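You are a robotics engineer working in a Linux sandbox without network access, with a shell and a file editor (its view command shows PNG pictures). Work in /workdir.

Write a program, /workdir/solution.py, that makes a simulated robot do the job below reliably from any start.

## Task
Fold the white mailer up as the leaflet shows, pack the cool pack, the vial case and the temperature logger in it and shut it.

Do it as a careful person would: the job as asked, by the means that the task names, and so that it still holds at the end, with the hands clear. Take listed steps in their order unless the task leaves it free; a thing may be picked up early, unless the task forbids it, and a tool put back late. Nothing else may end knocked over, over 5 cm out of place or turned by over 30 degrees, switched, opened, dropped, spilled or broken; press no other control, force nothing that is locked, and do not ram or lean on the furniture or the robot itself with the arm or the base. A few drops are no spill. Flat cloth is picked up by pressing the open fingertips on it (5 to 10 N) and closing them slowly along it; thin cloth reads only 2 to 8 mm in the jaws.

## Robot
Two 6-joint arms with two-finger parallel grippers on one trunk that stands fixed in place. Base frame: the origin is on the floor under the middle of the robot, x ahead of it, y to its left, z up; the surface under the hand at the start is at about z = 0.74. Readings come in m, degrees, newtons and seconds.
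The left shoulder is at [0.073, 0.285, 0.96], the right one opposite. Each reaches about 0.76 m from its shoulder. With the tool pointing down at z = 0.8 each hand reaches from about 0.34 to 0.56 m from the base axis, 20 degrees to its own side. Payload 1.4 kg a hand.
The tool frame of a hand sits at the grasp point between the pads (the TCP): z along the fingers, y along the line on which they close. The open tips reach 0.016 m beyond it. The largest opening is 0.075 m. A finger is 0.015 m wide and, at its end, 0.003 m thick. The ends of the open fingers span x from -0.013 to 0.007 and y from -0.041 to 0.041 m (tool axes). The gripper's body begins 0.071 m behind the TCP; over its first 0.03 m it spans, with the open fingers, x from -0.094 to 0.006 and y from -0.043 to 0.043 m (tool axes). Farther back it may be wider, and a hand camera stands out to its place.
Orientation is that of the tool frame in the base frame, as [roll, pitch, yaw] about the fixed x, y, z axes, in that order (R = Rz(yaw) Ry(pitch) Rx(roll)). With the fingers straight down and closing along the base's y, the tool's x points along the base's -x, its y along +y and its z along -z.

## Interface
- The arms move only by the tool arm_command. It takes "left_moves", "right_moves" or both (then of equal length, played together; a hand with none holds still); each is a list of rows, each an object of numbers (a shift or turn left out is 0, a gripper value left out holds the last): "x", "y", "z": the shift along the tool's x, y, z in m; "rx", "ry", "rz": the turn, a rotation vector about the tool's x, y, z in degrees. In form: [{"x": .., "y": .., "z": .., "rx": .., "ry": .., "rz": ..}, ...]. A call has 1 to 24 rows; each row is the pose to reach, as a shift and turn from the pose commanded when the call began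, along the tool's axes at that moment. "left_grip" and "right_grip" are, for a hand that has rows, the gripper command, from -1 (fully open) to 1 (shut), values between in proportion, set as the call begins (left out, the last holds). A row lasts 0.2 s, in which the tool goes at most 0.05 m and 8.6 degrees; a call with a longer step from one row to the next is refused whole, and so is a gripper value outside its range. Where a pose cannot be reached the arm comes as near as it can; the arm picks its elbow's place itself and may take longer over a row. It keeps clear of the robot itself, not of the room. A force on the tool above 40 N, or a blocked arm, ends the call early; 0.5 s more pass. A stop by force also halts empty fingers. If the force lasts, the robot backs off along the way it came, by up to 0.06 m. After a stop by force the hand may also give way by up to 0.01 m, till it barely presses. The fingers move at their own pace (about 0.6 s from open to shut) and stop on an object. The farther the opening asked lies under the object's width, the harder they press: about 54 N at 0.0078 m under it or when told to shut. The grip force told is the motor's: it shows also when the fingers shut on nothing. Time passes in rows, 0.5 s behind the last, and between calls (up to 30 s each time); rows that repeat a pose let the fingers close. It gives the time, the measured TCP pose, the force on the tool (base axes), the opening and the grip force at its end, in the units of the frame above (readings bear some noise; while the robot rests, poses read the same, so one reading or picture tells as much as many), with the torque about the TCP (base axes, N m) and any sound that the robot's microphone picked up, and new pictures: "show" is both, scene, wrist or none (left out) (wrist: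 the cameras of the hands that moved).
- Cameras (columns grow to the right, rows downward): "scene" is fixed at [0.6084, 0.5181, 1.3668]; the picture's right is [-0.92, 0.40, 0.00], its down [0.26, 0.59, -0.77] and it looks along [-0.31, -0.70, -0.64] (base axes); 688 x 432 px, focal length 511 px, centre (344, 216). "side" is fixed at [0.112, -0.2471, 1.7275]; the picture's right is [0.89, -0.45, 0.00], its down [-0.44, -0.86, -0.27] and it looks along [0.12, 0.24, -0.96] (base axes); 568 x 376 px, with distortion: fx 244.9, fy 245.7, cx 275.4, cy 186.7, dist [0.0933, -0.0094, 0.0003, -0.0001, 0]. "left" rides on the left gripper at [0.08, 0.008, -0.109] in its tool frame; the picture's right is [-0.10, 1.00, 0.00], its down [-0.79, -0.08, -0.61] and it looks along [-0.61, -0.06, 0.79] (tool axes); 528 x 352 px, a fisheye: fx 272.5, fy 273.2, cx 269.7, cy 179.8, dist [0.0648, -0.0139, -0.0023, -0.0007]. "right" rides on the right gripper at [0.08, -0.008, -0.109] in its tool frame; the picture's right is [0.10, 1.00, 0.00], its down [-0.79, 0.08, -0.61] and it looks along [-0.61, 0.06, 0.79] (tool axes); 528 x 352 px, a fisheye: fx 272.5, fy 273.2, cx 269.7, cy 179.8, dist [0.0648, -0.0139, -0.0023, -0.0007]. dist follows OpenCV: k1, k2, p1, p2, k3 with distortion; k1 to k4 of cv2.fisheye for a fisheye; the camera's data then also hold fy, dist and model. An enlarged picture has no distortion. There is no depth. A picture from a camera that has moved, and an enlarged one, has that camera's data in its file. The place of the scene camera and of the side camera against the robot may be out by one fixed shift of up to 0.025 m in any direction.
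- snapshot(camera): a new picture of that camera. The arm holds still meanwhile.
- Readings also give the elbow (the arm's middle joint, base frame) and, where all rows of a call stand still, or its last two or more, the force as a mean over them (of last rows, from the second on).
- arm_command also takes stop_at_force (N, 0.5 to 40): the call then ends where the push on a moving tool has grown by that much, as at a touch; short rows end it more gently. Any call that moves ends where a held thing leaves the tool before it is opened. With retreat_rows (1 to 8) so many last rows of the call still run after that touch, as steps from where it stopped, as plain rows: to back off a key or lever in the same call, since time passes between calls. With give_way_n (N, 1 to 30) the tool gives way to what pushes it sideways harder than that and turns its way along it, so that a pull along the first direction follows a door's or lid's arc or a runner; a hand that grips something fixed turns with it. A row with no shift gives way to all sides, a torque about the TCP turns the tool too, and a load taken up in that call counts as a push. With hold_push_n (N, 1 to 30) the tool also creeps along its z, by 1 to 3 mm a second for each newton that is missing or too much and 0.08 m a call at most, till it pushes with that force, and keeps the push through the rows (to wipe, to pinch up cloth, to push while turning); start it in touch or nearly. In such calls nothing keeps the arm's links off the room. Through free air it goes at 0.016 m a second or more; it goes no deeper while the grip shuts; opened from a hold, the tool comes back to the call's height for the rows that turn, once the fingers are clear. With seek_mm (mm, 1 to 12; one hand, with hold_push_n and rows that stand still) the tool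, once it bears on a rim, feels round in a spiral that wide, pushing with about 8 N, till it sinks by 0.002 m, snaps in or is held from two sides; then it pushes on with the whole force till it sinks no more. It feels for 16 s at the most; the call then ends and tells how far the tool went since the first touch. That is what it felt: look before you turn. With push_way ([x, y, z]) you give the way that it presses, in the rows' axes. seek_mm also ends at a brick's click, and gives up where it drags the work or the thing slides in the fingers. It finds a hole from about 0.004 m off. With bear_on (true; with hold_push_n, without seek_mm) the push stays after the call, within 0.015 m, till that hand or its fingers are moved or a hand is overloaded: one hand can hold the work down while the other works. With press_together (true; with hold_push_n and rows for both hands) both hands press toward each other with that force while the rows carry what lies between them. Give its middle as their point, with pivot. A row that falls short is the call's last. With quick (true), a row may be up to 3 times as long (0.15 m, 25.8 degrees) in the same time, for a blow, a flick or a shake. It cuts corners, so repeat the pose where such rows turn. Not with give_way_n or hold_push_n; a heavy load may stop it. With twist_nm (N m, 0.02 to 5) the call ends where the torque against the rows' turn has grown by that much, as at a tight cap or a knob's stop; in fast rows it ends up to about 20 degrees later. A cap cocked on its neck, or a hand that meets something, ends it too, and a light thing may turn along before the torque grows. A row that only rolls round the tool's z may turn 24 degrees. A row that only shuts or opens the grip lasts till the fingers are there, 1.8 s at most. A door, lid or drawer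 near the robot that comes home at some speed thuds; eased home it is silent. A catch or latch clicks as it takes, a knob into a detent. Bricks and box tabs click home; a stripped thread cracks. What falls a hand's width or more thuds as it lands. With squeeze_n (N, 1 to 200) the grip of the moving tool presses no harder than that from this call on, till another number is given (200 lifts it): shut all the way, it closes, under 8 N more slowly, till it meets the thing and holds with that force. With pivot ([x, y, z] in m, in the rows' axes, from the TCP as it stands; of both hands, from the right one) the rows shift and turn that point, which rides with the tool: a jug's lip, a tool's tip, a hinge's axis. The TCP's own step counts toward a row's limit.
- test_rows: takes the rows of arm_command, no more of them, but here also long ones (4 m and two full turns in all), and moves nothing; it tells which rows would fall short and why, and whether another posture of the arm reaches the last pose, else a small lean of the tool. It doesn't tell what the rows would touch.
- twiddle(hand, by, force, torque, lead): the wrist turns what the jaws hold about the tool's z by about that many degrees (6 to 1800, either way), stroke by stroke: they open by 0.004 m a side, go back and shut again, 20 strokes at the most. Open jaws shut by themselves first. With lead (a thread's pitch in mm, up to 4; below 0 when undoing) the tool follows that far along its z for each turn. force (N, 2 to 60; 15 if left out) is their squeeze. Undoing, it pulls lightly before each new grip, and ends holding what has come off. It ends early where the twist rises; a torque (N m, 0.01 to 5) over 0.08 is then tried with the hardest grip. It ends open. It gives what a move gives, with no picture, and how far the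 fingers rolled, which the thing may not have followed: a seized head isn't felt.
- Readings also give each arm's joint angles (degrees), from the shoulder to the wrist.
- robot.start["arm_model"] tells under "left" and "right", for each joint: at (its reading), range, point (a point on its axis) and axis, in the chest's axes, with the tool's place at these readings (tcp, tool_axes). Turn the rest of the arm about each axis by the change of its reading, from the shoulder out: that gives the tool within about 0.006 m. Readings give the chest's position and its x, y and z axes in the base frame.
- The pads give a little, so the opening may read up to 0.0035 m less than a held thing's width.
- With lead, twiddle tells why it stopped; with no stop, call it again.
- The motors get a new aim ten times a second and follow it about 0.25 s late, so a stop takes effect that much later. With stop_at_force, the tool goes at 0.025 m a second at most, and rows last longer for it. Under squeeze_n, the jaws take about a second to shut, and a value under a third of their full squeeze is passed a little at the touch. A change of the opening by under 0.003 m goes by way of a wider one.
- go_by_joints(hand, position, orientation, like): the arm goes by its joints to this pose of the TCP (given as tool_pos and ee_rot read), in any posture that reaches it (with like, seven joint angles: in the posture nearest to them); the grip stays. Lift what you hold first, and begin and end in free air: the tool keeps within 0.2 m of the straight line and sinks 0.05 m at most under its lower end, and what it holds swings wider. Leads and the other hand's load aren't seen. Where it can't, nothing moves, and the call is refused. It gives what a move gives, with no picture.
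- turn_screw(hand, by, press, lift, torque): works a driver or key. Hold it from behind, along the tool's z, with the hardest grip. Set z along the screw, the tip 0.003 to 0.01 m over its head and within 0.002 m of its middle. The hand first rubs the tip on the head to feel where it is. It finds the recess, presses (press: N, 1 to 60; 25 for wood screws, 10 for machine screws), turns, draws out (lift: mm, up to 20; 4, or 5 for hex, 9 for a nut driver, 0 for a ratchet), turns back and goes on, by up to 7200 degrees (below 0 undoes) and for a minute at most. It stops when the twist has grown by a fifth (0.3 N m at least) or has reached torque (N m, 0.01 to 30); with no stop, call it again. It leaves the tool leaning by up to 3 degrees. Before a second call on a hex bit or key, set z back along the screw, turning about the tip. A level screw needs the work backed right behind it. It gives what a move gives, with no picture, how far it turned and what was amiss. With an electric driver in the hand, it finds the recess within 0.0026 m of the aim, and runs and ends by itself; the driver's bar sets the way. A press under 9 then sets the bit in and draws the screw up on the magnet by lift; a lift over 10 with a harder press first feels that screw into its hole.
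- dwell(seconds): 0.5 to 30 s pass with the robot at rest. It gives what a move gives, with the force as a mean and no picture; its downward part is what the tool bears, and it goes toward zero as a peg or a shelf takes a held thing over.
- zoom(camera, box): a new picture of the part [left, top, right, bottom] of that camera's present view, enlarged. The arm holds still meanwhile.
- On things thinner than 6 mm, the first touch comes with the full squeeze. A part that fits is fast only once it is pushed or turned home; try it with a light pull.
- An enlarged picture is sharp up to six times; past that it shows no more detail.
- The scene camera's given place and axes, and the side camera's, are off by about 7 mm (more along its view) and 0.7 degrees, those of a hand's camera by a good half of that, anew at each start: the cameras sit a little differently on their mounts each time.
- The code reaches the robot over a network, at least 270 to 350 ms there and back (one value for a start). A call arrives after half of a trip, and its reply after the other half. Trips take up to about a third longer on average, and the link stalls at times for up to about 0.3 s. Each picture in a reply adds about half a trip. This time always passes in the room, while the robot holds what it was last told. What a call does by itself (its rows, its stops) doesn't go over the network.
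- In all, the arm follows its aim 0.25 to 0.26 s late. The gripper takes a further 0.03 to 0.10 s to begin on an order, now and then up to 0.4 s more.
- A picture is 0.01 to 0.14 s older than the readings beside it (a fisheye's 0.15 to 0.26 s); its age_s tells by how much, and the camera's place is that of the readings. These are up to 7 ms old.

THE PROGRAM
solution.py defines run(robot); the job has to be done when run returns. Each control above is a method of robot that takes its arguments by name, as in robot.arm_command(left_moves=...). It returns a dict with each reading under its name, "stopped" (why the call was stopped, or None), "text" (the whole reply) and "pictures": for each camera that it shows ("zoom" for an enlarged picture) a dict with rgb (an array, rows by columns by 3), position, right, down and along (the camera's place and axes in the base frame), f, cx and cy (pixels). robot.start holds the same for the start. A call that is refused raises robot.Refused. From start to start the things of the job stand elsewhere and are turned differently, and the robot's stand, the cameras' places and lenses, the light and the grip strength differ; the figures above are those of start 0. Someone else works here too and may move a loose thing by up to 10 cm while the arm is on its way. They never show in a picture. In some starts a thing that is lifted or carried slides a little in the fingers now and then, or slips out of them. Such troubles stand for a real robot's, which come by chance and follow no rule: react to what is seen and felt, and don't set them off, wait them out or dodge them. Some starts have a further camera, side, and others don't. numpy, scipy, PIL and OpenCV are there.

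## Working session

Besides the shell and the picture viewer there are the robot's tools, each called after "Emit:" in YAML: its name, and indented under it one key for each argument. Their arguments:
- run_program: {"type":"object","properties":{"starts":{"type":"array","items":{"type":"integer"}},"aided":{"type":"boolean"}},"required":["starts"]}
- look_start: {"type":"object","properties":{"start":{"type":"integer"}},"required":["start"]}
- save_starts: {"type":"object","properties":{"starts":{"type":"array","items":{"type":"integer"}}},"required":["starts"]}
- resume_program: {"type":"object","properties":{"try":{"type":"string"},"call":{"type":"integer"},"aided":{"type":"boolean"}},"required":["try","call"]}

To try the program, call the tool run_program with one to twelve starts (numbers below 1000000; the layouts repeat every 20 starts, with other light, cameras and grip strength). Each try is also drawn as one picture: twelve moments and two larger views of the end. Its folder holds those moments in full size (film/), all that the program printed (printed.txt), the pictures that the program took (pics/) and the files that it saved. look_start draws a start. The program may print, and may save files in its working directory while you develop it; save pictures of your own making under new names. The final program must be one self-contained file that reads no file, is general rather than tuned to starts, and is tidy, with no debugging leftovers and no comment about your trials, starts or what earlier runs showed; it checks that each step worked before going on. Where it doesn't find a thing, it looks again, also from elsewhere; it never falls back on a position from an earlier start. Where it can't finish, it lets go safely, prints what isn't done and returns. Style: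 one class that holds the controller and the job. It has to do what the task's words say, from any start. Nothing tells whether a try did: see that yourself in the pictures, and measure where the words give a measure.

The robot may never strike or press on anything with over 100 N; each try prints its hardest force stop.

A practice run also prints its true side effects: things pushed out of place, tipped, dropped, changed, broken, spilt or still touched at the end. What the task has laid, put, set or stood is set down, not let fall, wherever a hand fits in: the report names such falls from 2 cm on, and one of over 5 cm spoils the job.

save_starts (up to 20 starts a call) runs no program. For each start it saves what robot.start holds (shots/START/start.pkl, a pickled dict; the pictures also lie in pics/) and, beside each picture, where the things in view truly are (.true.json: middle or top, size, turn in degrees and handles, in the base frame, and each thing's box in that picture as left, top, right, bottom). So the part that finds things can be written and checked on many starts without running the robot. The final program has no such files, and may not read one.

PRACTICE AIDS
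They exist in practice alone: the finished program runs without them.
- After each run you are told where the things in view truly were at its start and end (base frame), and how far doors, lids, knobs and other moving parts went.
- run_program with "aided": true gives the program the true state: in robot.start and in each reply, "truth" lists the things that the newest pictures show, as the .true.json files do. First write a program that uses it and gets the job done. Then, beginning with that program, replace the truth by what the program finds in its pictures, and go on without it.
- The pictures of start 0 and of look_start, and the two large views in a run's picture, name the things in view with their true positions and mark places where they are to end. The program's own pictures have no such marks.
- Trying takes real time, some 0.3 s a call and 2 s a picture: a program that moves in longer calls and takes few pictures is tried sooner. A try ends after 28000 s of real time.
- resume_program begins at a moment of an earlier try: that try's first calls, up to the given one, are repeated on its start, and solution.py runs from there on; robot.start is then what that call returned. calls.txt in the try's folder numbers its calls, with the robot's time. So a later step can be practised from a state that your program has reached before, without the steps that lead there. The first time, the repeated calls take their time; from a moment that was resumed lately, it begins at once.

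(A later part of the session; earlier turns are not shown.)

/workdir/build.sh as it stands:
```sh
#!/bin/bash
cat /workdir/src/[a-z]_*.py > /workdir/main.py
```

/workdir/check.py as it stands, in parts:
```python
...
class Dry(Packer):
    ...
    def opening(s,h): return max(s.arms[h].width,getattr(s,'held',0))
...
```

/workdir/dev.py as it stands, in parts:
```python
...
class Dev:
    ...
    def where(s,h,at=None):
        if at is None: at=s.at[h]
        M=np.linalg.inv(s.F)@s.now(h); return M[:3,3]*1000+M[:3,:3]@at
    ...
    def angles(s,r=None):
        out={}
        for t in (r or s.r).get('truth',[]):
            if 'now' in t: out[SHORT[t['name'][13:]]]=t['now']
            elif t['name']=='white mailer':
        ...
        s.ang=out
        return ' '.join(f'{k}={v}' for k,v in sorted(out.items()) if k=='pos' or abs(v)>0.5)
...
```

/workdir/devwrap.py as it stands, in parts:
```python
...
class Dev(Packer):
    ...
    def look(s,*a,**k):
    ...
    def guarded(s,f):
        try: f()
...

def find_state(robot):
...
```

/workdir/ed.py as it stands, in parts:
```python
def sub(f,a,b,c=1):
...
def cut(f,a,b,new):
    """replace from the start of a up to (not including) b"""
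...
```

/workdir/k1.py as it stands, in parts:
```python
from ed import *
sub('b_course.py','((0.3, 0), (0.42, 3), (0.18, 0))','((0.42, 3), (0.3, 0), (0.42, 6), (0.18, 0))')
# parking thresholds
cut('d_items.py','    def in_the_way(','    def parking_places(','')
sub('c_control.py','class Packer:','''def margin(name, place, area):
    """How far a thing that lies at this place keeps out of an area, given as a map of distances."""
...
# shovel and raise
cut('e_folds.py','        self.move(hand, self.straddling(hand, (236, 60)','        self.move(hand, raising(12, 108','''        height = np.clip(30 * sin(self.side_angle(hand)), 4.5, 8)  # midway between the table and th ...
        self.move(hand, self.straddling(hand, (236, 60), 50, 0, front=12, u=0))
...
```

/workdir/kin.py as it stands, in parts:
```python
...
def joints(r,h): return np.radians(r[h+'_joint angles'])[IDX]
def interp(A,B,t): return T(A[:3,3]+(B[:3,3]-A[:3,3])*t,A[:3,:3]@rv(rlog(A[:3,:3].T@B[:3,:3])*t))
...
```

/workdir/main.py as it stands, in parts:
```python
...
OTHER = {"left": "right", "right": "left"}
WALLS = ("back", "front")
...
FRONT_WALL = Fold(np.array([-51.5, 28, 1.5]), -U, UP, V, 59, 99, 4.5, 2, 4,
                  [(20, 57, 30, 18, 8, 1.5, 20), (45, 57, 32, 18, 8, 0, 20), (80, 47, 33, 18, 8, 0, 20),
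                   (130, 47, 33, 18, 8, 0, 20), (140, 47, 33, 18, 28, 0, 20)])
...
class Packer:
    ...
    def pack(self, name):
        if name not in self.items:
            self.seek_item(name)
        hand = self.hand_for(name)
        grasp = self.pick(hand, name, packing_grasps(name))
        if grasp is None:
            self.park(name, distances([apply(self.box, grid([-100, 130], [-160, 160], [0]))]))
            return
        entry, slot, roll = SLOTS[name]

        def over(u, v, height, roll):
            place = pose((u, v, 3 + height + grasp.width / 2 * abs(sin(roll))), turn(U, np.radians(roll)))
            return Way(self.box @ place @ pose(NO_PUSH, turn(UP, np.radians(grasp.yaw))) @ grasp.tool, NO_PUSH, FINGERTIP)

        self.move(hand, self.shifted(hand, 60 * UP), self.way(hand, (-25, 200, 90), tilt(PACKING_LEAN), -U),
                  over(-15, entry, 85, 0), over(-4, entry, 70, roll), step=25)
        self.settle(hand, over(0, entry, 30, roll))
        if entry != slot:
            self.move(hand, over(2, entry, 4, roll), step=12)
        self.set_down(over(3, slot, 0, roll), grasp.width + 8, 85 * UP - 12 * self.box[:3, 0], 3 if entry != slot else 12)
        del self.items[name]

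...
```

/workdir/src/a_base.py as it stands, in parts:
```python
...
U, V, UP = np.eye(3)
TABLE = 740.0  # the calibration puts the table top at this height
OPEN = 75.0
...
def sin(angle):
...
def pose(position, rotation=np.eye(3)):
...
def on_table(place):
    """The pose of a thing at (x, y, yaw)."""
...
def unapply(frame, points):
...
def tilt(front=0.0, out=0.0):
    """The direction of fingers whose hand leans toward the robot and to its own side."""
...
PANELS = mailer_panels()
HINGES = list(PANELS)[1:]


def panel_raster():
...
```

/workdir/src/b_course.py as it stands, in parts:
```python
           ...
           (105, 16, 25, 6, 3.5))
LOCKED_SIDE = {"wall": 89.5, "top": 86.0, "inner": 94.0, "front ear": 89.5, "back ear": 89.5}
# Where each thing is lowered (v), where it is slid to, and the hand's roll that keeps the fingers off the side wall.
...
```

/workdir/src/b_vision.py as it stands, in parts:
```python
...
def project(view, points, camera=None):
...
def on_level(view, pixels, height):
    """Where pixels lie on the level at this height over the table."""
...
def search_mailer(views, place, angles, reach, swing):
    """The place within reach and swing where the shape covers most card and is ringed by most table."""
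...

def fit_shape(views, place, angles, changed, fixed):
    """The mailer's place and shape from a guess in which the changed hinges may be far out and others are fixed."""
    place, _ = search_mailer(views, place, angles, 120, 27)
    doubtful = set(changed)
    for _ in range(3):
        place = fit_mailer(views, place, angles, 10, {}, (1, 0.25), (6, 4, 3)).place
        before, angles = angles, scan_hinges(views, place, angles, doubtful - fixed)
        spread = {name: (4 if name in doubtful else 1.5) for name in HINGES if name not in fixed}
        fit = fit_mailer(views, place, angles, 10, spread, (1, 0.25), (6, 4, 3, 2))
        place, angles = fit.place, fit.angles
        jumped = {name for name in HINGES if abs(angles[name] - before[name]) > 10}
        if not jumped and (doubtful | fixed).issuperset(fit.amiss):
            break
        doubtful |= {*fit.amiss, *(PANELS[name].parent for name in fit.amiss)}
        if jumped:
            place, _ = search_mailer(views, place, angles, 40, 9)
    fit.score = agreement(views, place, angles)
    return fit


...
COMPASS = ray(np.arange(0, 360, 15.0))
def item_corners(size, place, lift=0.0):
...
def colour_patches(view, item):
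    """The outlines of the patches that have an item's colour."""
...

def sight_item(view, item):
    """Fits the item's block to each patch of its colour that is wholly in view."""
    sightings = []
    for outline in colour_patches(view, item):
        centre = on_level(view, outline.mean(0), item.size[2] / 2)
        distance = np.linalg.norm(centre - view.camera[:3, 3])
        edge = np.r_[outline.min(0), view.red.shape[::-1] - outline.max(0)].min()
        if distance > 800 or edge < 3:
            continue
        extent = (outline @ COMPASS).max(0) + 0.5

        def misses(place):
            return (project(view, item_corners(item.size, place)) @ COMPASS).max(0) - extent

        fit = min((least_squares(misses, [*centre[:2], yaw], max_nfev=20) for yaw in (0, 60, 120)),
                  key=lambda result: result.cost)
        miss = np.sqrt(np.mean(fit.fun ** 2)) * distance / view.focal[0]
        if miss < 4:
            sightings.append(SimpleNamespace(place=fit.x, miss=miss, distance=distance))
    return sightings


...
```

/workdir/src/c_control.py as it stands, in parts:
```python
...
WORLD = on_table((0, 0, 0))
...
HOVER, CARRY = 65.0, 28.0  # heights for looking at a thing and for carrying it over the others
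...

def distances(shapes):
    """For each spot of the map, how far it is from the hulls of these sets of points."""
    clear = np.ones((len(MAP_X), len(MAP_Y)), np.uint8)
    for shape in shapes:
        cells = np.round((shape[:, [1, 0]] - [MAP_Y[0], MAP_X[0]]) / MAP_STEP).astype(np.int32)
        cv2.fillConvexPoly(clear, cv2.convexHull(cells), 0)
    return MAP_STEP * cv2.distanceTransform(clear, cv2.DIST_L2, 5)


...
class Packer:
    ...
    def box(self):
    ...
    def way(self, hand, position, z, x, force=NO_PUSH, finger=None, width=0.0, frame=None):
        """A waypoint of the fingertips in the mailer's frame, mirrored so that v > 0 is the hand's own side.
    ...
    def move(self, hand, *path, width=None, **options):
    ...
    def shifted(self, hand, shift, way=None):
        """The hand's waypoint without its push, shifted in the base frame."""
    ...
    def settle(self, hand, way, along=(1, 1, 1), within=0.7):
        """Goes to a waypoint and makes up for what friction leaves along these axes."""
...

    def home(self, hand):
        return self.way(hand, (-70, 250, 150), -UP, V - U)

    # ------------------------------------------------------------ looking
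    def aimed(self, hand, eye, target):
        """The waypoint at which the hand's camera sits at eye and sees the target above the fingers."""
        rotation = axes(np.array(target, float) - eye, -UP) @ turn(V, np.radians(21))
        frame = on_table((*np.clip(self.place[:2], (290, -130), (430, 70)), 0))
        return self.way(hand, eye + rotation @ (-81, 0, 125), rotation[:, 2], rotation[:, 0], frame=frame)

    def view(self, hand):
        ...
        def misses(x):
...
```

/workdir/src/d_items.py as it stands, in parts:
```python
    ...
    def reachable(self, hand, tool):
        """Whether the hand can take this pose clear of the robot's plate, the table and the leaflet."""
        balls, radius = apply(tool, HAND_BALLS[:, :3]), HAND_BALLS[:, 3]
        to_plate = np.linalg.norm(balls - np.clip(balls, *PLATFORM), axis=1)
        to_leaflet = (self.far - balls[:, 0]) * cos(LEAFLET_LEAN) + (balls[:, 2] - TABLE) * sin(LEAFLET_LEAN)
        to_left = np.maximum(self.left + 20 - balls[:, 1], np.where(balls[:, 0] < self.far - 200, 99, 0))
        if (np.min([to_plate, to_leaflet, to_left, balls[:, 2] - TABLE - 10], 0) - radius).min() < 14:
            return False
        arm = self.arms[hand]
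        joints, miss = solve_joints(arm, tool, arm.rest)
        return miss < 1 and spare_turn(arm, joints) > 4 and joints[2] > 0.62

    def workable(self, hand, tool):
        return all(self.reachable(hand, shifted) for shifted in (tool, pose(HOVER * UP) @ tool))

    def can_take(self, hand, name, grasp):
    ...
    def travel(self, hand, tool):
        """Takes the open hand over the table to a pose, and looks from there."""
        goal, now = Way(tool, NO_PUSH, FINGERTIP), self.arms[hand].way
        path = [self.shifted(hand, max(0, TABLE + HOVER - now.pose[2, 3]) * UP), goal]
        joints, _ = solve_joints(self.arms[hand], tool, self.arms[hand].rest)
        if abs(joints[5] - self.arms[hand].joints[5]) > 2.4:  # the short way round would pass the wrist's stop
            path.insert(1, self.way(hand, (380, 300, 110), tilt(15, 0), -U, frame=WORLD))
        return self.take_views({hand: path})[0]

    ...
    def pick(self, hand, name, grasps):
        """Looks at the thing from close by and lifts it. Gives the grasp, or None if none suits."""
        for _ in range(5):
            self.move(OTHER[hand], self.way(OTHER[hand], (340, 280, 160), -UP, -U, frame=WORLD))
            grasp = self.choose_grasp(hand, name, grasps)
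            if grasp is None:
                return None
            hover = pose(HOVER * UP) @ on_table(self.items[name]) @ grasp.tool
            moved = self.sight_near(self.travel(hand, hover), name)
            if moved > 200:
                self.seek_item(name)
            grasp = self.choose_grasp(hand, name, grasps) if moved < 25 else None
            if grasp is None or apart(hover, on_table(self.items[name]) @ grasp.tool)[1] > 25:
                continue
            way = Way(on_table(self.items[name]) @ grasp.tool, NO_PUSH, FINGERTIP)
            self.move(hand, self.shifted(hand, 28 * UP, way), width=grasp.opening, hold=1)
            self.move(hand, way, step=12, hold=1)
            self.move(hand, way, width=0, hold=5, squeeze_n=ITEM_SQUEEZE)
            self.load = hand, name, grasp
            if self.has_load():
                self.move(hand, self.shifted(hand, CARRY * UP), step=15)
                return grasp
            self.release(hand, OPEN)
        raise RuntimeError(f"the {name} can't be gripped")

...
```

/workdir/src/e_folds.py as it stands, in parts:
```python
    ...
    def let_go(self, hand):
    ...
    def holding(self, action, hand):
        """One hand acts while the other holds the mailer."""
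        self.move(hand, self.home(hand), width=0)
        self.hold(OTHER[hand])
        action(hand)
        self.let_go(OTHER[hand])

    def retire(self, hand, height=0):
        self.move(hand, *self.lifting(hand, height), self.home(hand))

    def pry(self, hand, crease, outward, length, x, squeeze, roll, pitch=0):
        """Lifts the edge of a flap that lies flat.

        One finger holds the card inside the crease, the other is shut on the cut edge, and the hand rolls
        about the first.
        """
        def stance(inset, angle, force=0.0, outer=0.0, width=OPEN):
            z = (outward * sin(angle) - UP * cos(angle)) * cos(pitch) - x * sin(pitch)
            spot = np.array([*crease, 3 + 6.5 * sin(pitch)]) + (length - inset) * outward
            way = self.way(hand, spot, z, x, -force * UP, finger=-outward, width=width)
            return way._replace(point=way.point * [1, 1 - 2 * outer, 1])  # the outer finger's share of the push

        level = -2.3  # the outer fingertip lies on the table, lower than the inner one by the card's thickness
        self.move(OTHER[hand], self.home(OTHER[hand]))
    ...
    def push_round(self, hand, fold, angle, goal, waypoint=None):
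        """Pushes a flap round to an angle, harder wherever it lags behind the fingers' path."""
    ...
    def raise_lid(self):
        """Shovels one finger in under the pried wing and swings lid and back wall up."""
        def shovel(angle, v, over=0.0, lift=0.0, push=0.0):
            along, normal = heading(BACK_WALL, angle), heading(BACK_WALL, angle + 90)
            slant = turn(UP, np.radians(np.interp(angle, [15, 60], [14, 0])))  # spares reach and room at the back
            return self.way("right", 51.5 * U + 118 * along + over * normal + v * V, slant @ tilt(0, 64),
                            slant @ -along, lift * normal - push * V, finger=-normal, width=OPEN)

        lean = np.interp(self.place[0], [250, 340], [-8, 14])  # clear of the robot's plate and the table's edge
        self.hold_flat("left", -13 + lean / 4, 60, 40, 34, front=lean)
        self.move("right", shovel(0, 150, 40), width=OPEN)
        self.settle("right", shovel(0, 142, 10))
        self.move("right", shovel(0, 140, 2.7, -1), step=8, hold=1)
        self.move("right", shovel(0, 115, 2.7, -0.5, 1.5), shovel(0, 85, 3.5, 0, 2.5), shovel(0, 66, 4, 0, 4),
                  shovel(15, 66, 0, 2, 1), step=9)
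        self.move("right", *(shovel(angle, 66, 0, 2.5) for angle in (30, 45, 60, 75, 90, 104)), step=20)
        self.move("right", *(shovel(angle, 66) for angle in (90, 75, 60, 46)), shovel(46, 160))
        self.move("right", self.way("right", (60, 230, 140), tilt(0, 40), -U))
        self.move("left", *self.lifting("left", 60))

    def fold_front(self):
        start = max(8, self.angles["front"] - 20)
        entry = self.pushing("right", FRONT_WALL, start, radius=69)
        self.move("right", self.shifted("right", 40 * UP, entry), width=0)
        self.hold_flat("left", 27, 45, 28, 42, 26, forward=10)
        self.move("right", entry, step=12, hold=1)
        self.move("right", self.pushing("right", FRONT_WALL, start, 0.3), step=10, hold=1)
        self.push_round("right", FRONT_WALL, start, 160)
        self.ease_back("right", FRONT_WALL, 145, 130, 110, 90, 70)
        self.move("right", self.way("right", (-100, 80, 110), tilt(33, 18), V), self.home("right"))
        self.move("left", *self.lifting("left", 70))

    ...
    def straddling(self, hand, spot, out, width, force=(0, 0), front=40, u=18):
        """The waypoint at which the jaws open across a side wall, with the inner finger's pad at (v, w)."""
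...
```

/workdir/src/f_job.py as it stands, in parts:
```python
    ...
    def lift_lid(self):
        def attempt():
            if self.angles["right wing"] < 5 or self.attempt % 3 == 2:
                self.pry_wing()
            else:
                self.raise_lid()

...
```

View /workdir/v/a.jpg

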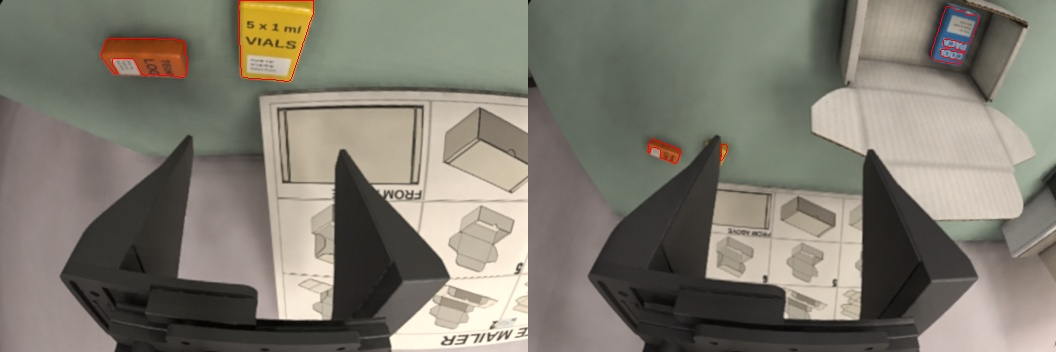

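```bash
cd /workdir && for r in 5 18; do grep -B7 -A12 "clear_hands stopped in row . (.* hand): the held" runs/061_start$r/log.txt | cut -c1-170; done
```

```text
362 travel:1094 r [-134.   335.4   70.3] e[-1.5  1.3 -0.9] w74 |  
  item temperature logger [ 282.7 -333.8   88.1] err [-3.4  2.7  0.8]
363 pick:1132 r [-135.1  331.    35.8] e[-0.4  2.9  1.6] w54 |  
364 pick:1133 r [-134.9  329.8    7.6] e[-0.2  1.7  1.3] w54 |  
365 pick:1134 r [-136.2  328.5    6.4] e[-1.4  0.4  0.1] w28 g16 |  
366 pick:1137 r [-138.1  328.2   31.7] e[-3.4  0.1 -2.5] w28 |  
367 pack:1606 r [-122.3  313.2   43.6] e[-118.3  262.   -37.6] w9 |   stopped in row 2 (right hand): the held thing left the tool; the commanded pose is now the measured 
  clear_hands stopped in row 2 (right hand): the held thing left the tool; the commanded pose is now the measured one
368 try_to:1224 r [-135.4  328.9   33.2] e[-1.5 -0.2 -1.8] w29 |  
369 try_to:1224 r [-137.4  351.   106.3] e[-1.8 -0.9 -4.9] w29 |  
370 look:1030 l [-37.  115.3 152.1] e[ 2.1 -0.3  2.9] w75 r [-49.5 112.8 147.6] e[-0.9  0.8 -1.6] w75 |  
  look [403.3   0.1   2.5] err [-0.6 -0.2  0.1] sh 0.61 5s F=91 B=84 Lfe=90 Lbe=90 Lo=90 Lt=86/78 Li=94/101 Rfe=90 Rbe=90 Rw=11 Ro=89 Rt=86/80 Ri=94/99 amiss ['B', 'Lo', 
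== 372 look t=900.9 real=1164
  clear_hands None
373 tour:934 l [-107.7  154.5  198.3] e[-1.1 -0.2 -1.7] w75 r [-121.1  144.3  198.7] e[-1.3 -0.6 -1.3] w75 |  
  item temperature logger [ 279.5 -335.1   77.8] err [ 0.4 -1.5 -0.4]
374 pick:1120 l [-53.6 283.3 162.4] e[-2.7  0.9  2.4] w75 |  
375 travel:1094 r [-137.5  328.4   71.4] e[ 1.  -1.   0.2] w75 |  
  item temperature logger [ 277.9 -331.    79. ] err [-1.2  2.5  0.7]
376 pick:1132 r [-138.9  325.9   35.9] e[1.  0.6 1.7] w54 |  
330 travel:1094 l [194.4 296.3  76.3] e[-2.   1.  -0.3] w75 |  
  item cool pack [601.8 247.   75.7] err [0.6 1.9 0.2]
331 pick:1132 l [199.8 292.6  44.2] e[0.9 0.2 4.7] w70 |  
332 pick:1133 l [200.  292.6  15.9] e[1.2 0.1 4.4] w70 |  
333 pick:1134 l [198.3 293.   11.6] e[-0.5  0.5  0.1] w45 g16 |  
334 pick:1137 l [193.1 294.   29.4] e[ -5.7   1.5 -10.2] w45 g17 |  
335 park:1214 l [127.1 349.6  38.4] e[ 44.6 -26.5  -1.2] w26 |   stopped in row 9 (left hand): the held thing left the tool; the commanded pose is now the measured one
  clear_hands stopped in row 9 (left hand): the held thing left the tool; the commanded pose is now the measured one
336 try_to:1224 l [126.1 346.1  38.9] e[ 2.1 -0.5  1.1] w46 |  
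337 try_to:1224 l [110.2 350.6 108.6] e[ 1.8 -2.2 -4.6] w46 |  
338 look:1030 l [-38.5 114.1 149.4] e[ 4.7 -0.1  0.2] w75 r [-43.4 114.1 148. ] e[ 1.1  0.4 -1.3] w75 |  
  look [405.4 -46.    0.3] err [ 0.8  1.  -0.1] sh 0.61 8s F=87 B=87 Lfe=90 Lbe=90 Lo=90 Lt=86/82 Li=94/97 Rfe=90 Rbe=90 Rw=9 Ro=89 Rt=86/79 Ri=94/100 amiss ['base', 'B',
== 340 look t=811.8 real=1043
341 slide:1282 l [ -9.3  87.8 116.6] e[-1.3 -1.2  1.6] r [ -9.7  89.1 116.4] e[-1.7  0.1  1.4] |  
342 slide:1283 l [-8.9 88.2 79.5] e[-0.9 -0.8  2.5] r [-8.  87.9 80.8] e[-0.  -1.1  3.8] |  
343 slide:1284 l [-9.8 90.2 63.9] e[-1.8  1.2 -1.1] F[ 0.  0. -7.] r [-9.9 91.2 64.3] e[-1.9  2.2 -0.7] F[ 0. -0. -7.] |  
344 slide:1291 l [-21.   86.1  63.5] e[-3.1  1.  -1.5] F[-3.3 -1.3 -7. ] r [-28.7 100.8  57.8] e[-9.8  7.9 -7.2] F[-3.3  1.2 -7. ] | Ri=100 dp[-6.8 -2.3  0.7]
345 slide:1293 l [-23.4  86.9 106.5] e[-2.4  0.8 -2. ] r [-31.  100.9  99.7] e[-2.2  0.1 -3. ] | Li=97 dp[-6.8 -2.9  0.7]
346 look:1030 l [-44.  114.3 150. ] e[-0.1  0.4  0.7] w75 r [-45.8 113.6 146.1] e[-1.9 -0.3 -3.1] w75 |  dp[3.6 1.1 1. ]
  look [399.2 -48.4   1.1] err [0.5 0.5 0.2] sh 0.63 3s F=87 B=86 Lfe=90 Lbe=90 Lo=90 Lt=86/82 Li=94/97 Rfe=90 Rbe=90 Rw=9 Ro=89 Rt=86/80 Ri=94/100 amiss ['base', 'B', 'L
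--
  item temperature logger [ 442.1 -461.7  156.8] err [ 1.8 -2.4  0.3]
383 pick:1132 r [ 37.  413.   36.6] e[0.6 0.5 2.4] w54 |  
384 pick:1133 r [ 37.5 412.3   9.9] e[ 1.1 -0.2  3.6] w54 |  
385 pick:1134 r [ 37.  412.4   8.7] e[ 0.5 -0.1  2.5] w28 g18 |  
386 pick:1137 r [ 34.  410.7  31. ] e[-2.4 -1.7 -3.2] w28 g17 |  
387 pack:1606 r [-6.1 52.2 81.7] e[-2.1  1.1  0.6] w28 g17 |  
388 pack:1608 r [ 0.4 49.9 43.7] e[ 0.4 -1.2  2.5] w10 |   stopped in row 3 (right hand): the held thing left the tool; the commanded pose is now the measured one
  clear_hands stopped in row 3 (right hand): the held thing left the tool; the commanded pose is now the measured one
389 try_to:1224 r [ 0.5 50.  43.6] e[ 0. -0.  0.] w29 |  
390 try_to:1224 r [-16.1  56.6 115.8] e[-1.4  2.  -3.5] w29 |  
391 look:1030 l [-43.4 118.8 148. ] e[-1.4  4.2 -1.2] w75 r [-47.1 113.5 146.9] e[-1.3  0.4 -2.3] w75 |  
  look [399.1 -49.5   1. ] err [ 0.4 -0.6  0. ] sh 0.64 2s F=88 B=87 Lfe=90 Lbe=90 Lo=90 Lt=86/82 Li=94/97 Rfe=90 Rbe=90 Rw=9 Ro=89 Rt=86/80 Ri=94/100 amiss ['base', 'B',
== 393 look t=943.2 real=1190
== 393 pack_all t=943.2 real=1190
== 393 end t=943.2 real=1190
394 holding:1376 l [-70.  247.6 152. ] e[ 0.  -2.4  2. ] |  
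395 hold:1356 r [-11.8  72.  107.5] e[-1.8  2.  -0.5] w40 |  
396 hold:1357 r [-7.  69.4 44.5] e[ 3.  -0.6  3.5] w40 |  
397 hold:1358 r [-8.8 85.6 42.2] e[1.2 0.4 1.2] w9 g28 |  
398 hold:1359 r [-8.7 83.4 40.7] e[ 1.3 -1.8 -0.3] F[  0.  -0. -14.] w9 g28 |  
```

```bash
cd /workdir && for r in 5 13; do grep -B5 -A1 "clear_hands stopped in row . (.* hand): the force" runs/061_start$r/log.txt | cut -c1-170; done; sed -n '/== 76 prepare/,/== 202 lift_lid/p' runs/061_start7/log.txt | grep -v "^==\|look:\|try_to\|bear:131[345]" | cut -c1-150 | head -64
```

```text
103 bear:1316 l [-25.9 177.8  11. ] e[ 0.7 -1.6  1.3] w75 |  
104 bear:1317 l [-25.5 176.3   3.8] e[-0.5 -0.7  2.1] w75 |  
105 bear:1318 l [-26.8 177.6   1.2] e[-1.8  0.6 -0.6] F[  0.   0. -22.] w74 |  
106 pry:1400 l [-26.8 176.8   1.8] e[-1.8 -0.4 -0. ] F[  0.   0. -22.] w70 g12 |  dp[0.3 2.  0.2]
107 pry:1402 l [-33.  153.1   7.1] e[-8.  11.8  8. ] F[  0.   0. -22.] w52 | Li=12 dp[ 1.9 -5.   0.4] stopped in row 6 (left hand): the force on the tool passed its limit
  clear_hands stopped in row 6 (left hand): the force on the tool passed its limit at 40 N (the readings are from after the stop); the commanded pose is now the measured 
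108 try_to:1224 l [-23.7 178.5  28.2] e[ 3.5 -0.7  1.6] w72 |  dp[ 2.2 -7.   0.5]
96 raise_lid:1465 r [170.5 143.1  13.3] e[1.  1.1 3.3] w75 |  dp[ 2.  -2.3  0.1]
97 raise_lid:1465 r [170.5 143.   10.4] e[1.8 1.9 3.1] w75 |  dp[ 2.  -2.3  0.1]
98 raise_lid:1465 r [170.  141.2  10. ] e[2.  0.9 3. ] w75 |  dp[ 2.  -2.3  0.1]
99 raise_lid:1466 r [167.7 142.1   3. ] e[-1.8  2.1  0.3] F[-0.  0. -1.] w75 |  dp[ 2.  -2.3  0.1]
100 raise_lid:1467 (l e[ 11.  -14.5  17.4] f[-0.7 -0.2  1.9]) r [166.8 129.3   3.6] e[  1.3  63.3 -26.9] F[-0.5 -1.   1.9] w75 |  dp[ 2.7 -3.   0.6] stopped in row 4 (rig
  clear_hands stopped in row 4 (right hand): the force on the tool passed its limit at 40 N (the readings are from after the stop); the commanded pose is now the measured
101 try_to:1224 l [-2.5 54.2 16.6] e[2.1 1.9 0.6] w60 |  dp[ 1.3 -4.   0.8]
77 pry:1397 l [-71.3 250.  148.6] e[-1.3  0.  -1.4] w75 |  
79 bear:1316 r [169.7  91.3  17.3] e[-0.3 -1.7  3.2] w75 |  
80 bear:1316 r [170.2  93.7  13.2] e[-0.1 -0.6  1.6] w75 |  
81 bear:1316 r [169.8  93.9  13.1] e[-0.4  0.1  0.7] w75 |  
82 bear:1317 r [170.   93.8   6.9] e[-0.   0.8  2.7] w75 |  
83 bear:1318 r [166.2  93.5   3.8] e[-3.8  0.6 -0.4] F[  0.  -0. -22.] w75 |  
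84 pry:1400 r [166.7  94.8   3.9] e[-3.3  1.7 -0.3] F[  0.  -0. -22.] w69 g9 |  
85 pry:1402 r [166.9  57.1   3.8] e[-3.1 -0.5  0.7] F[  0.  -0. -22.] w66 g9 | Rw=33 dp[ 0.2 -1.5 -0.2]
86 pry:1405 r [168.6  67.8   7.8] e[-1.4  4.5  2.3] F[ 0. -0. -3.] w75 | Rw=11 dp[ 0.2 -1.5 -0.2]
87 pry:1407 r [169.2  60.7  46.2] e[-0.8 -0.8 -1.3] w74 |  
  look [306.  -42.8  -3.1] err [-0.9 -0.1  0.1] sh 0.98 12s Rw=11
90 bear:1316 l [-11.5  60.3  15.5] e[0.1 0.3 0.9] w40 |  
91 bear:1316 l [-12.3  61.1  13.6] e[-0.6  1.3 -0.3] w40 |  
92 bear:1316 l [-12.1  60.   14.1] e[-1.1  1.1 -0.6] w40 |  
93 bear:1317 l [-11.4  59.4  11.1] e[ 0.1 -0.6  6.5] w40 |  
94 bear:1318 l [-15.3  57.1   9. ] e[-3.7 -2.9  4.3] F[  0.   0. -20.] w40 |  
95 raise_lid:1464 (l e[-3.7 -2.9  4.3] f[-0.1  0.  23.2]) r [167.9 150.7  40.2] e[-1.6  0.7  0.2] w74 |  
96 raise_lid:1465 r [171.3 144.2  11.5] e[1.8 2.2 1.5] w74 |  
97 raise_lid:1465 r [169.6 142.5  10.5] e[1.5 2.2 1.7] w74 |  
98 raise_lid:1466 r [168.7 142.    3.1] e[-0.8  2.   0.4] F[-0. -0. -1.] w75 |  
99 raise_lid:1467 (l e[  3.3 -11.9  12. ] f[1.  0.1 1.3]) r [166.6 124.2   2.8] e[  1.1  58.2 -27.8] F[-0.5 -1.   1.9] w75 |  dp[ 1.6 -2.   0.2] stopp
  clear_hands stopped in row 5 (right hand): the force on the tool passed its limit at 40 N (the readings are from after the stop); the commanded pose
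  look [301.9 -49.8  -4. ] err [-1.6 -0.3  0.3] sh 0.98 12s Rw=13
107 pry:1397 l [-70.5 248.6 149.9] e[-0.5 -1.4 -0.1] w75 |  
109 bear:1316 r [170.9  90.9  16.9] e[ 0.9 -2.1  2.8] w75 |  
110 bear:1316 r [170.8  91.7  15.5] e[ 1.6 -3.   3.5] w75 |  
111 bear:1316 r [168.4  93.6  13.1] e[-0.2 -2.1  2.2] w75 |  
112 bear:1317 r [167.2  93.3   5.6] e[-2.8  0.4  1.4] w75 |  
113 bear:1318 r [165.7  94.2   4.3] e[-4.3  1.3  0.2] F[  0.  -0. -22.] w75 |  
114 pry:1400 r [164.7  93.4   3.8] e[-5.3  0.3 -0.4] F[  0.  -0. -22.] w68 g9 |  dp[ 1.3 -1.7 -0. ]
115 pry:1402 r [166.7  57.    4.1] e[-3.3 -1.4  0.9] F[  0.  -0. -22.] w62 g9 | Rw=46 dp[ 1.3 -1.7 -0. ]
116 pry:1405 r [166.7  73.4   7.3] e[-3.3  9.3  1.8] F[ 0. -0. -3.] w75 | Rw=19 dp[ 1.3 -1.7 -0. ]
117 pry:1407 r [170.5  61.2  46.8] e[ 0.5 -0.3 -0.7] w75 |  
  look [301.4 -51.1  -4.1] err [-1.3 -0.5 -0.2] sh 0.98 5s Rw=19
119 slide:1282 l [-2.2 81.4 58.4] e[ 0.7 -0.6  2.4] r [ 3.3 81.2 57.3] e[ 0.3 -0.7  1.3] |  
120 slide:1283 l [-3.1 80.8 21.7] e[-0.2 -1.2  3.7] r [ 2.9 82.2 19.5] e[0.  0.3 1.5] |  
121 slide:1284 l [-4.2 79.9  7.7] e[-1.3 -2.   1.7] F[ 0.  0. -7.] r [ 4.2 81.2  6.7] e[ 1.3 -0.8  0.7] F[ 0. -0. -7.] |  
122 slide:1291 l [-4.7 86.7  7.5] e[-0.7 -6.3  1.5] F[-0.3  3.5 -7. ] r [ 9.5 73.1  5.2] e[-4.   3.1 -0.8] F[ 2.3 -2.7 -7. ] |  dp[5.  6.6 1.7]
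123 slide:1293 l [-4.4 86.5 49.1] e[ 0.3 -0.3 -3.4] r [ 9.1 74.2 48.2] e[-0.5  1.1 -2. ] |  dp[4.8 7.4 1.8]
  look [304.9 -43.9  -2.2] err [-1.2 -0.2  0.1] sh 0.98 1s Rw=19
126 bear:1316 l [-10.   60.   16.3] e[1.7 0.  1.7] w40 |  
127 bear:1316 l [-10.9  59.1  16.1] e[ 2.  -0.9  2.8] w40 |  
128 bear:1316 l [-11.8  59.9  13.8] e[ 1.7 -0.8  1.7] w40 |  
129 bear:1317 l [-11.6  60.   10.1] e[ 0.1 -0.   5.5] w40 |  dp[ 1.6 -0.9 -0.1]
130 bear:1318 l [-14.6  57.8   8.6] e[-2.9 -2.2  4. ] F[  0.   0. -20.] w40 |  dp[ 1.6 -0.9 -0.1]
131 raise_lid:1464 (l e[-4.1 -2.   3.2] f[-0.5  0.1 23.2]) r [168.4 151.   39.4] e[-1.1  1.  -0.6] w75 |  dp[ 1.8 -1.   0.1]
132 raise_lid:1465 r [171.8 143.7  10.8] e[2.3 1.7 0.8] w75 |  dp[ 1.8 -1.   0.1]
133 raise_lid:1465 r [168.2 141.9   8.6] e[ 0.6  1.3 -0.7] w75 |  dp[ 1.8 -1.   0.1]
134 raise_lid:1465 r [167.9 141.9   8.6] e[-0.8  1.2 -1.8] w75 |  dp[ 1.8 -1.   0.1]
135 raise_lid:1466 r [169.7 141.6   3.3] e[0.2 1.6 0.6] F[-0.  0. -1.] w75 |  dp[ 1.8 -1.   0.1]
136 raise_lid:1467 (l e[  4.1 -11.7  11.8] f[ 0.9 -0.4  0.6]) r [166.5 136.4   2.8] e[  1.   70.4 -27.7] F[-0.5 -1.   1.9] w75 |  dp[ 1.8 -2.5  0.1] s
  clear_hands stopped in row 4 (right hand): the force on the tool passed its limit at 40 N (the readings are from after the stop); the commanded pose
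  look [304.  -46.3  -1.8] err [-1.2  0.   0. ] sh 0.98 11s Rw=19
145 bear:1316 l [-11.1  57.4  18.6] e[ 0.6 -2.6  3.9] w40 |  
146 bear:1316 l [-11.3  59.   13.6] e[ 0.9 -3.1  2.1] w40 |  
147 bear:1316 l [-10.6  59.8  13.4] e[ 1.9 -3.1  1.1] w40 |  
148 bear:1317 l [-11.7  59.5  10.5] e[-0.  -0.5  5.9] w40 |  
149 bear:1318 l [-15.3  57.5   8.4] e[-3.6 -2.5  3.7] F[  0.   0. -20.] w40 |  
150 raise_lid:1464 (l e[-3.6 -2.5  3.7] f[ 0.  -0.3 23.1]) r [165.  150.7  39.5] e[-4.5  0.7 -0.5] w75 |  
151 raise_lid:1465 r [170.3 145.3  11.8] e[0.8 3.3 1.8] w75 |  
152 raise_lid:1465 r [169.7 141.2  10.8] e[0.8 1.9 2.3] w75 |  
153 raise_lid:1465 r [168.6 141.9   9.1] e[-0.2  1.9  1.2] w75 |  
154 raise_lid:1466 r [166.9 142.5   3.7] e[-2.6  2.5  1. ] F[-0. -0. -1.] w74 |  
155 raise_lid:1467 (l e[  4.6 -13.3  12.8] f[ 1.1 -0.8 -0.1]) r [164.3 117.8   2.9] e[ -1.1  51.8 -27.6] F[-0.5 -1.   1.9] w75 |  dp[ 1.6 -1.8  0.1] s
```

```bash
cd /workdir && python - <<'E'
from ed import *
# shovel clear of the table
sub('e_folds.py','''        self.move("right", shovel(0, 150, 40), width=OPEN)
        self.settle("right", shovel(0, 142, 10))
        self.move("right", shovel(0, 140, 2.7, -1), step=8, hold=1)
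        self.move("right", shovel(0, 115, 2.7, -0.5, 1.5), shovel(0, 85, 3.5, 0, 2.5), shovel(0, 66, 4, 0, 4),
                  shovel(15, 66, 0, 2, 1), step=9)
''','''        height = np.clip(1.5 + 25 * sin(self.angles["right wing"]), 5, 9)  # a tip that rubs on the table would jam
        self.move("right", shovel(0, 150, 40), shovel(0, 146, 16), width=OPEN)
        self.settle("right", shovel(0, 143, height), UP, 1)
        self.move("right", self.shifted("right", 25 * self.box[:3, 1]), shovel(0, 85, height + 1, 0.3, 1),
                  shovel(0, 66, height + 2, 0.5, 2), shovel(15, 66, 0, 2, 1), step=9)
''')
sub('f_job.py','self.angles["right wing"] < 5 or','self.angles["right wing"] < 7 or')
sub('c_control.py','''    def home(self, hand):
        return self.way(hand, (-70, 250, 150), -UP, V - U)
''','''    def nearby(self, nearest):
        """A frame at the mailer, or as near to it as leaves both hands room, square to the robot."""
        return on_table((*np.clip(self.place[:2], (nearest, -130), (430, 70)), 0))

    def home(self, hand):
        return self.way(hand, (-70, 250, 150), -UP, V - U, frame=self.nearby(370))
''')
sub('c_control.py','''        frame = on_table((*np.clip(self.place[:2], (290, -130), (430, 70)), 0))
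        return self.way(hand, eye + rotation @ (-81, 0, 125), rotation[:, 2], rotation[:, 0], frame=frame)
''','''        return self.way(hand, eye + rotation @ (-81, 0, 125), rotation[:, 2], rotation[:, 0], frame=self.nearby(290))
''')
sub('e_folds.py','self.push_round("right", FRONT_WALL, start, 160)','self.push_round("right", FRONT_WALL, start, 157.5)')
# sightings that the picture's edge cuts
cut('b_vision.py','def sight_item(view, item):','        def misses(place):','''def sight_item(view, item):
    """Fits the item's block to each patch of its colour that the picture's edge cuts little or not at all."""
    sightings = []
    for outline in colour_patches(view, item):
        centre = on_level(view, outline.mean(0), item.size[2] / 2)
        distance = np.linalg.norm(centre - view.camera[:3, 3])
        extent = (outline @ COMPASS).max(0) + 0.5
        on_edge = outline[np.minimum(outline, view.red.shape[::-1] - outline).min(1) < 3]
        whole = (on_edge @ COMPASS).max(0, initial=-np.inf) < extent - 2
        if distance > (800 if whole.all() else 250) or whole.sum() < 9:
            continue

''')
sub('b_vision.py','''            return (project(view, item_corners(item.size, place)) @ COMPASS).max(0) - extent
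''','''            excess = (project(view, item_corners(item.size, place)) @ COMPASS).max(0) - extent
            return np.where(whole, excess, np.minimum(excess, 0))
''')
# wider search from the later lookouts
sub('b_vision.py','''def fit_shape(views, place, angles, changed, fixed):''','''def fit_shape(views, place, angles, changed, fixed):''')
sub('b_vision.py','''    place, _ = search_mailer(views, place, angles, 120, 27)
''','''    place, _ = search_mailer(views, place, angles, *((120, 27) if len(views) <= 2 else (240, 63)))
''')
# hover, lid block, way round the lid
sub('d_items.py','''        if (np.min([to_plate, to_leaflet, to_left, balls[:, 2] - TABLE - 10], 0) - radius).min() < 14:
            return False
''','''        if (np.min([to_plate, to_leaflet, to_left, balls[:, 2] - TABLE - 10], 0) - radius).min() < 14:
            return False
        if self.angles["back"] > 60 and self.attempt < 4:  # brushing the soft lid is the last resort
            balls = unapply(self.box, balls)
            if min((np.linalg.norm(balls - np.clip(balls, *block), axis=1) - radius).min() for block in ERECTED) < 6:
                return False
''')
sub('d_items.py','clear of the robot\'s plate, the table and the leaflet."""','clear of the robot\'s plate, the table, the leaflet and the mailer."""')
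sub('a_base.py','''HINGES = list(PANELS)[1:]
''','''HINGES = list(PANELS)[1:]
ERECTED = np.array([[(-55, -97, 0), (55, 97, 62)], [(45, -133, 62), (80, 133, 215)]])  # blocks round tray and lid
''')
sub('d_items.py','''        return all(self.reachable(hand, shifted) for shifted in (tool, pose(HOVER * UP) @ tool))
''','''        return all(self.reachable(hand, shifted) for shifted in (tool, hovering(tool)))
''')
sub('d_items.py','''            hover = pose(HOVER * UP) @ on_table(self.items[name]) @ grasp.tool
''','''            hover = hovering(on_table(self.items[name]) @ grasp.tool)
''')
sub('c_control.py','''def distances(shapes):''','''def hovering(tool):
    """The pose above a grasp from which the camera sees the thing and what lies round it."""
    return pose(HOVER * UP - 45 * tool[:3, 2] * (1, 1, 0)) @ tool


def distances(shapes):''')
sub('d_items.py','''        if abs(joints[5] - self.arms[hand].joints[5]) > 2.4:  # the short way round would pass the wrist's stop
            path.insert(1, self.way(hand, (380, 300, 110), tilt(15, 0), -U, frame=WORLD))
''','''        if self.angles["back"] > 60:  # round the lid's wing
            path.insert(1, self.way(hand, (0, 270, 110), tilt(15, 0), -U, frame=self.nearby(380)))
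        elif abs(joints[5] - self.arms[hand].joints[5]) > 2.4:  # the short way round would pass the wrist's stop
            path.insert(1, self.way(hand, (380, 300, 110), tilt(15, 0), -U, frame=WORLD))
''')
E
./build.sh; python g2.py 061_start8 "[346]" right; python check.py wingpry,lid,looks0,slide "[(243,-10,2),(252,0,-3),(360,-45,3)]" 2>&1 | cut -c1-400 | head -20; cat ed.py
```

```text
346 right cool pack [] 0
346 right vial case [(array([ 654., -319.,  160.]), np.float64(0.5))] 1
346 right temperature logger [(array([ 656., -411.,   69.]), np.float64(1.9))] 1
wingpry joint 29 elbow 65 plat 59 arms 53 behind -192 left -249 table 76 card 73
       behind -192 pry:1416 r (360, -45, 3)
lid joint 7 elbow 69 plat 10 arms 53 behind -248 left -224 table 40 card 34
       plat 10 raise_lid:1486 r (252, 0, -3)
       behind -248 raise_lid:1483 r (360, -45, 3)
looks0 joint 35 elbow 110 plat 71 arms 23 behind 25 left -214 table 178 card 216
slide joint 23 elbow 115 plat 30 arms 45 behind -12 left -252 table 48 card 46
def sub(f,a,b,c=1):
    f='/workdir/'+(f if '/' in f or f.startswith(('dev','check')) else 'src/'+f); s=open(f).read(); assert a in s,(f,a[:80]); assert c!=1 or s.count(a)==1,('many',f,a[:80]); open(f,'w').write(s.replace(a,b))
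def cut(f,a,b,new):
    """replace from the start of a up to (not including) b"""
    f='/workdir/'+(f if '/' in f or f.startswith(('dev','check')) else 'src/'+f); s=open(f).read(); i=s.index(a); j=s.index(b,i+len(a)) if b else len(s); open(f,'w').write(s[:i]+new+s[j:])
```

```bash
cd /workdir && sed -i 's/self.way(hand, (-25, 200, 90), tilt(PACKING_LEAN), -U)/self.way(hand, (-25, 230, 90), tilt(PACKING_LEAN), -U)/' src/e_folds.py && ./build.sh && sed -n 1481,1490p main.py | cut -c1-150; for f in runs/058*/log.txt runs/061*/log.txt; do echo -n "$(echo $f | sed 's/.*start//; s/.log.*//'): $(grep -m1 '^near' $f | sed 's/\.0//g') | "; done; echo; python check.py lid "[(243,-10,2),(262,0,-3),(270,-45,3)]"; sed -n '/def platform_gap/,/^def /p' body.py
```

```text
        height = np.clip(1.5 + 25 * sin(self.angles["right wing"]), 5, 9)  # a tip that rubs on the table would jam
        self.move("right", shovel(0, 150, 40), shovel(0, 146, 16), width=OPEN)
        self.settle("right", shovel(0, 143, height), UP, 1)
        self.move("right", self.shifted("right", 25 * self.box[:3, 1]), shovel(0, 85, height + 1, 0.3, 1),
                  shovel(0, 66, height + 2, 0.5, 2), shovel(15, 66, 0, 2, 1), step=9)
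        self.move("right", *(shovel(angle, 66, 0, 2.5) for angle in (30, 45, 60, 75, 90, 104)), step=20)
        self.move("right", *(shovel(angle, 66) for angle in (90, 75, 60, 46)), shovel(46, 160))
        self.move("right", self.way("right", (60, 230, 140), tilt(0, 40), -U))
        self.move("left", *self.lifting("left", 60))

0: near 165 far 555 left 400 | 1: near 195 far 640 left 405 | 2: near 145 far 595 left 405 | 3: near 160 far 605 left 395 | 4: near 185 far 605 left 495 | 9: near 210 far 650 left 495 | 10: near 260 far 705 left 455 | 11: near 205 far 650 left 405 | 12: near 250 far 700 left 395 | 13: near 195 far 645 left 505 | 14: near 145 far 540 left 495 | 16: near 185 far 600 left 555 | 17: near 245 far 690 left 400 | 18: near 280 far 730 left 395 | 5: near 140 far 595 left 545 | 6: near 250 far 695 left 510 | 7: near 165 far 595 left 405 | 8: near 300 far 750 left 395 | 
lid joint 10 elbow 102 plat 13 arms 53 behind -249 left -105 table 40 card 34
       plat 13 raise_lid:1486 r (243, -10, 2)
       behind -249 raise_lid:1483 r (270, -45, 3)
def platform_gap(S):
    S=S[np.r_[0:len(S)-25,len(S)-12:len(S)]]
    return (np.linalg.norm(np.maximum(0,np.maximum([-0.14,-0.43,0.80]-S[:,:3],S[:,:3]-[0.15,0.43,0.855])),axis=1)-S[:,3]).min()
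```

```bash
cd /workdir && python - <<'E'
from ed import *
sub('e_folds.py','np.interp(angle, [15, 60], [14, 0])))  # spares reach and room at the back','np.interp(angle, [15, 60, 104], [14, 0, -5])))  # spares room at both ends')
sub('e_folds.py','''        self.let_go(OTHER[hand])
        for out, force in ((-8, 4), (-15, 6), (-21, 9)):
            if not self.clicked:
                self.move(hand, self.straddling(hand, (85.3, 19), out, 9.6, (0, -force)), step=12, hold=2)
        if self.clicked:  # the next look checks that the wall stays up
            self.angles.update({f"{hand} {part}": angle for part, angle in LOCKED_SIDE.items()})
        self.move(hand, self.straddling(hand, (85.3, 19), 0, 9.6), step=12, hold=1)
        self.move(hand, self.arms[hand].way, width=max(35, self.opening(hand) + 20), hold=2, squeeze_n=200)
        self.retire(hand, 70)
''','''        self.let_go(OTHER[hand])
        self.latch(hand)

    def latch(self, hand):
        """Rolls the hand that pinches a side wall inward, which draws the inner wall down until its tab clicks."""
        for out, force, squeeze in LATCHING:
            if not self.clicked:
                self.move(hand, self.straddling(hand, (85.3, 19), out, 9.6, (0, -force)), width=0, step=12, hold=2,
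                          squeeze_n=squeeze)
        self.move(hand, self.straddling(hand, (85.3, 19), 0, 9.6), step=12, hold=1)
        if self.clicked:  # the next look checks that the wall stays up
            self.angles.update({f"{hand} {part}": angle for part, angle in LOCKED_SIDE.items()})
            self.move(hand, self.arms[hand].way, width=max(35, self.opening(hand) + 20), hold=2, squeeze_n=200)
            self.retire(hand, 70)
        else:  # the side springs open, and would hang in jaws that aren't wide open
            self.move(hand, self.straddling(hand, (62, 35), 15, OPEN), self.straddling(hand, (58, 62), 42, OPEN),
                      self.straddling(hand, (102, 112), 42, OPEN), self.home(hand), width=OPEN, step=15, squeeze_n=200)
''')
sub('b_course.py','''LOCKED_SIDE =''','''# Latching it: the hand's lean, the push and the squeeze.
LATCHING = ((-8, 4, 14), (-15, 6, 14), (-21, 9, 14), (-25, 12, 14))
LOCKED_SIDE =''')
E
./build.sh; python check.py lid "[(243,-10,2),(252,0,-3),(370,-45,3)]"; python check.py sideL,sideR "[(385,-50,3),(405,10,-3)]"
cat > solution.py <<'E'
import sys; sys.path.insert(0,'/workdir')
from devwrap import *
def run(robot):
    d=Dev(robot,find_state(robot))
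    def f():
        d.holding(d.fold_side,'left'); d.look(dict.fromkeys(["left wall","left top","left inner",*WALLS],88))
    d.guarded(f)
E
```

```text
lid joint 9 elbow 65 plat 13 arms 53 behind -248 left -224 table 40 card 34
       plat 13 raise_lid:1482 l (243, -10, 2)
       behind -248 raise_lid:1485 r (370, -45, 3)
sideL joint 21 elbow 94 plat 37 arms 53 behind -78 left -429 table 18 card -2
       card -2 right_wall:1359 r tuck 53 (385, -50, 3)
sideR joint 24 elbow 99 plat 20 arms 51 behind -78 left -240 table 19 card 16
```

Emit:
resume_program:
  try: "061_start16"
  call: 234
  aided: true

```text
start 16: the program ran to its end; ended at 660 s after 36 calls; force stops 0; side effects: none; picture: runs/062_start16/film.png
truly, at the start (base frame, m): white mailer middle [0.269, 0.066, 0.741], turned -87.0 degrees; cool pack middle [0.326, 0.403, 0.748], turned 85.0 degrees; white mailer inside top [0.273, 0.066, 0.743], turned -87.0 degrees; vial case middle [0.41, -0.199, 0.749], turned -79.0 degrees; temperature logger middle [0.279, -0.329, 0.748], turned 82.0 degrees; white mailer left back ear middle [0.343, 0.181, 0.741], turned to 0.0 degrees (shut 90.0, open 0.0); white mailer left lid wing middle [0.424, 0.176, 0.741], turned to 0.0 degrees (shut 90.0, open 0.0); white mailer right inner wall middle [0.277, -0.122, 0.741], turned to -0.0 degrees (shut 90.0, open 0.0); white mailer left outer wall middle [0.263, 0.188, 0.741], turned to -0.0 degrees (shut 90.0, open 0.0); white mailer back wall middle [0.35, 0.069, 0.741], turned to -0.0 degrees (shut 90.0, open 0.0); white mailer right wall top middle [0.275, -0.09, 0.741], turned to -0.0 degrees (shut 90.0, open 0.0); white mailer left wall top middle [0.262, 0.221, 0.741], turned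 to -0.0 degrees (shut 90.0, open 0.0); white mailer right back ear middle [0.353, -0.043, 0.741], turned to 0.0 degrees (shut 90.0, open 0.0); white mailer lid middle [0.429, 0.073, 0.741], turned to -0.0 degrees (shut 90.0, open 0.0); white mailer right outer wall middle [0.274, -0.057, 0.741], turned to -0.0 degrees (shut 90.0, open 0.0); white mailer left inner wall middle [0.26, 0.253, 0.741], turned to -0.0 degrees (shut 90.0, open 0.0)
truly, at the end (base frame, m): white mailer middle [0.399, -0.001, 0.741], turned -88.0 degrees; cool pack middle [0.326, 0.403, 0.748], turned 85.0 degrees; white mailer inside top [0.403, -0.001, 0.743], turned -88.0 degrees; vial case middle [0.442, -0.415, 0.749], turned -107.0 degrees; temperature logger middle [0.279, -0.329, 0.748], turned 82.0 degrees; white mailer left inner wall middle [0.395, 0.102, 0.804], turned to 70.6 degrees (shut 90.0, open 0.0); white mailer left lid wing middle [0.455, 0.105, 0.85], turned to 0.1 degrees (shut 90.0, open 0.0); white mailer left wall top middle [0.394, 0.129, 0.792], turned to 37.6 degrees (shut 90.0, open 0.0); white mailer right lid wing middle [0.459, -0.102, 0.851], turned to 9.0 degrees (shut 90.0, open 0.0); white mailer left front ear middle [0.367, 0.089, 0.769], turned to 86.9 degrees (shut 90.0, open 0.0); white mailer right front ear middle [0.374, -0.093, 0.769], turned to 85.7 degrees (shut 90.0, open 0.0); white mailer left outer wall middle [0.395, 0.111, 0.765], turned to 51.9 degrees (shut 90.0, open 0.0); white mailer left back ear middle [0.426, 0.09, 0.77], turned to 89.0 degrees (shut 90.0, open 0.0); white mailer tuck flap middle [0.467, 0.002, 0.925], turned to -0.1 degrees (shut 90.0, open 0.0); white mailer right back ear middle [0.433, -0.09, 0.77], turned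 to 89.0 degrees (shut 90.0, open 0.0); white mailer lid middle [0.459, 0.001, 0.85], turned to -4.1 degrees (shut 90.0, open 0.0)
truly, parts that move: white mailer left back ear turns from 90 (shut) to 0 (open) degrees: 0 at the start, -72.5 to 172 on the way, 89 at the end; white mailer left lid wing turns from 90 (shut) to 0 (open) degrees: 0 at the start, 0 to 0.1 on the way, 0.1 at the end; white mailer right inner wall turns from 90 (shut) to 0 (open) degrees: -0 at the start, -0 to 41.7 on the way, 15.9 at the end; white mailer left outer wall turns from 90 (shut) to 0 (open) degrees: -0 at the start, -0.1 to 90.5 on the way, 51.9 at the end; white mailer back wall turns from 90 (shut) to 0 (open) degrees: -0 at the start, -0.1 to 161.2 on the way, 87.7 at the end; white mailer right wall top turns from 90 (shut) to 0 (open) degrees: -0 at the start, -0.5 to 2.8 on the way, -0.1 at the end; white mailer left wall top turns from 90 (shut) to 0 (open) degrees: -0 at the start, -0 to 69.1 on the way, 37.6 at the end; white mailer right back ear turns from 90 (shut) to 0 (open) degrees: 0 at the start, -72.5 to 157.9 on the way, 89 at the end
```

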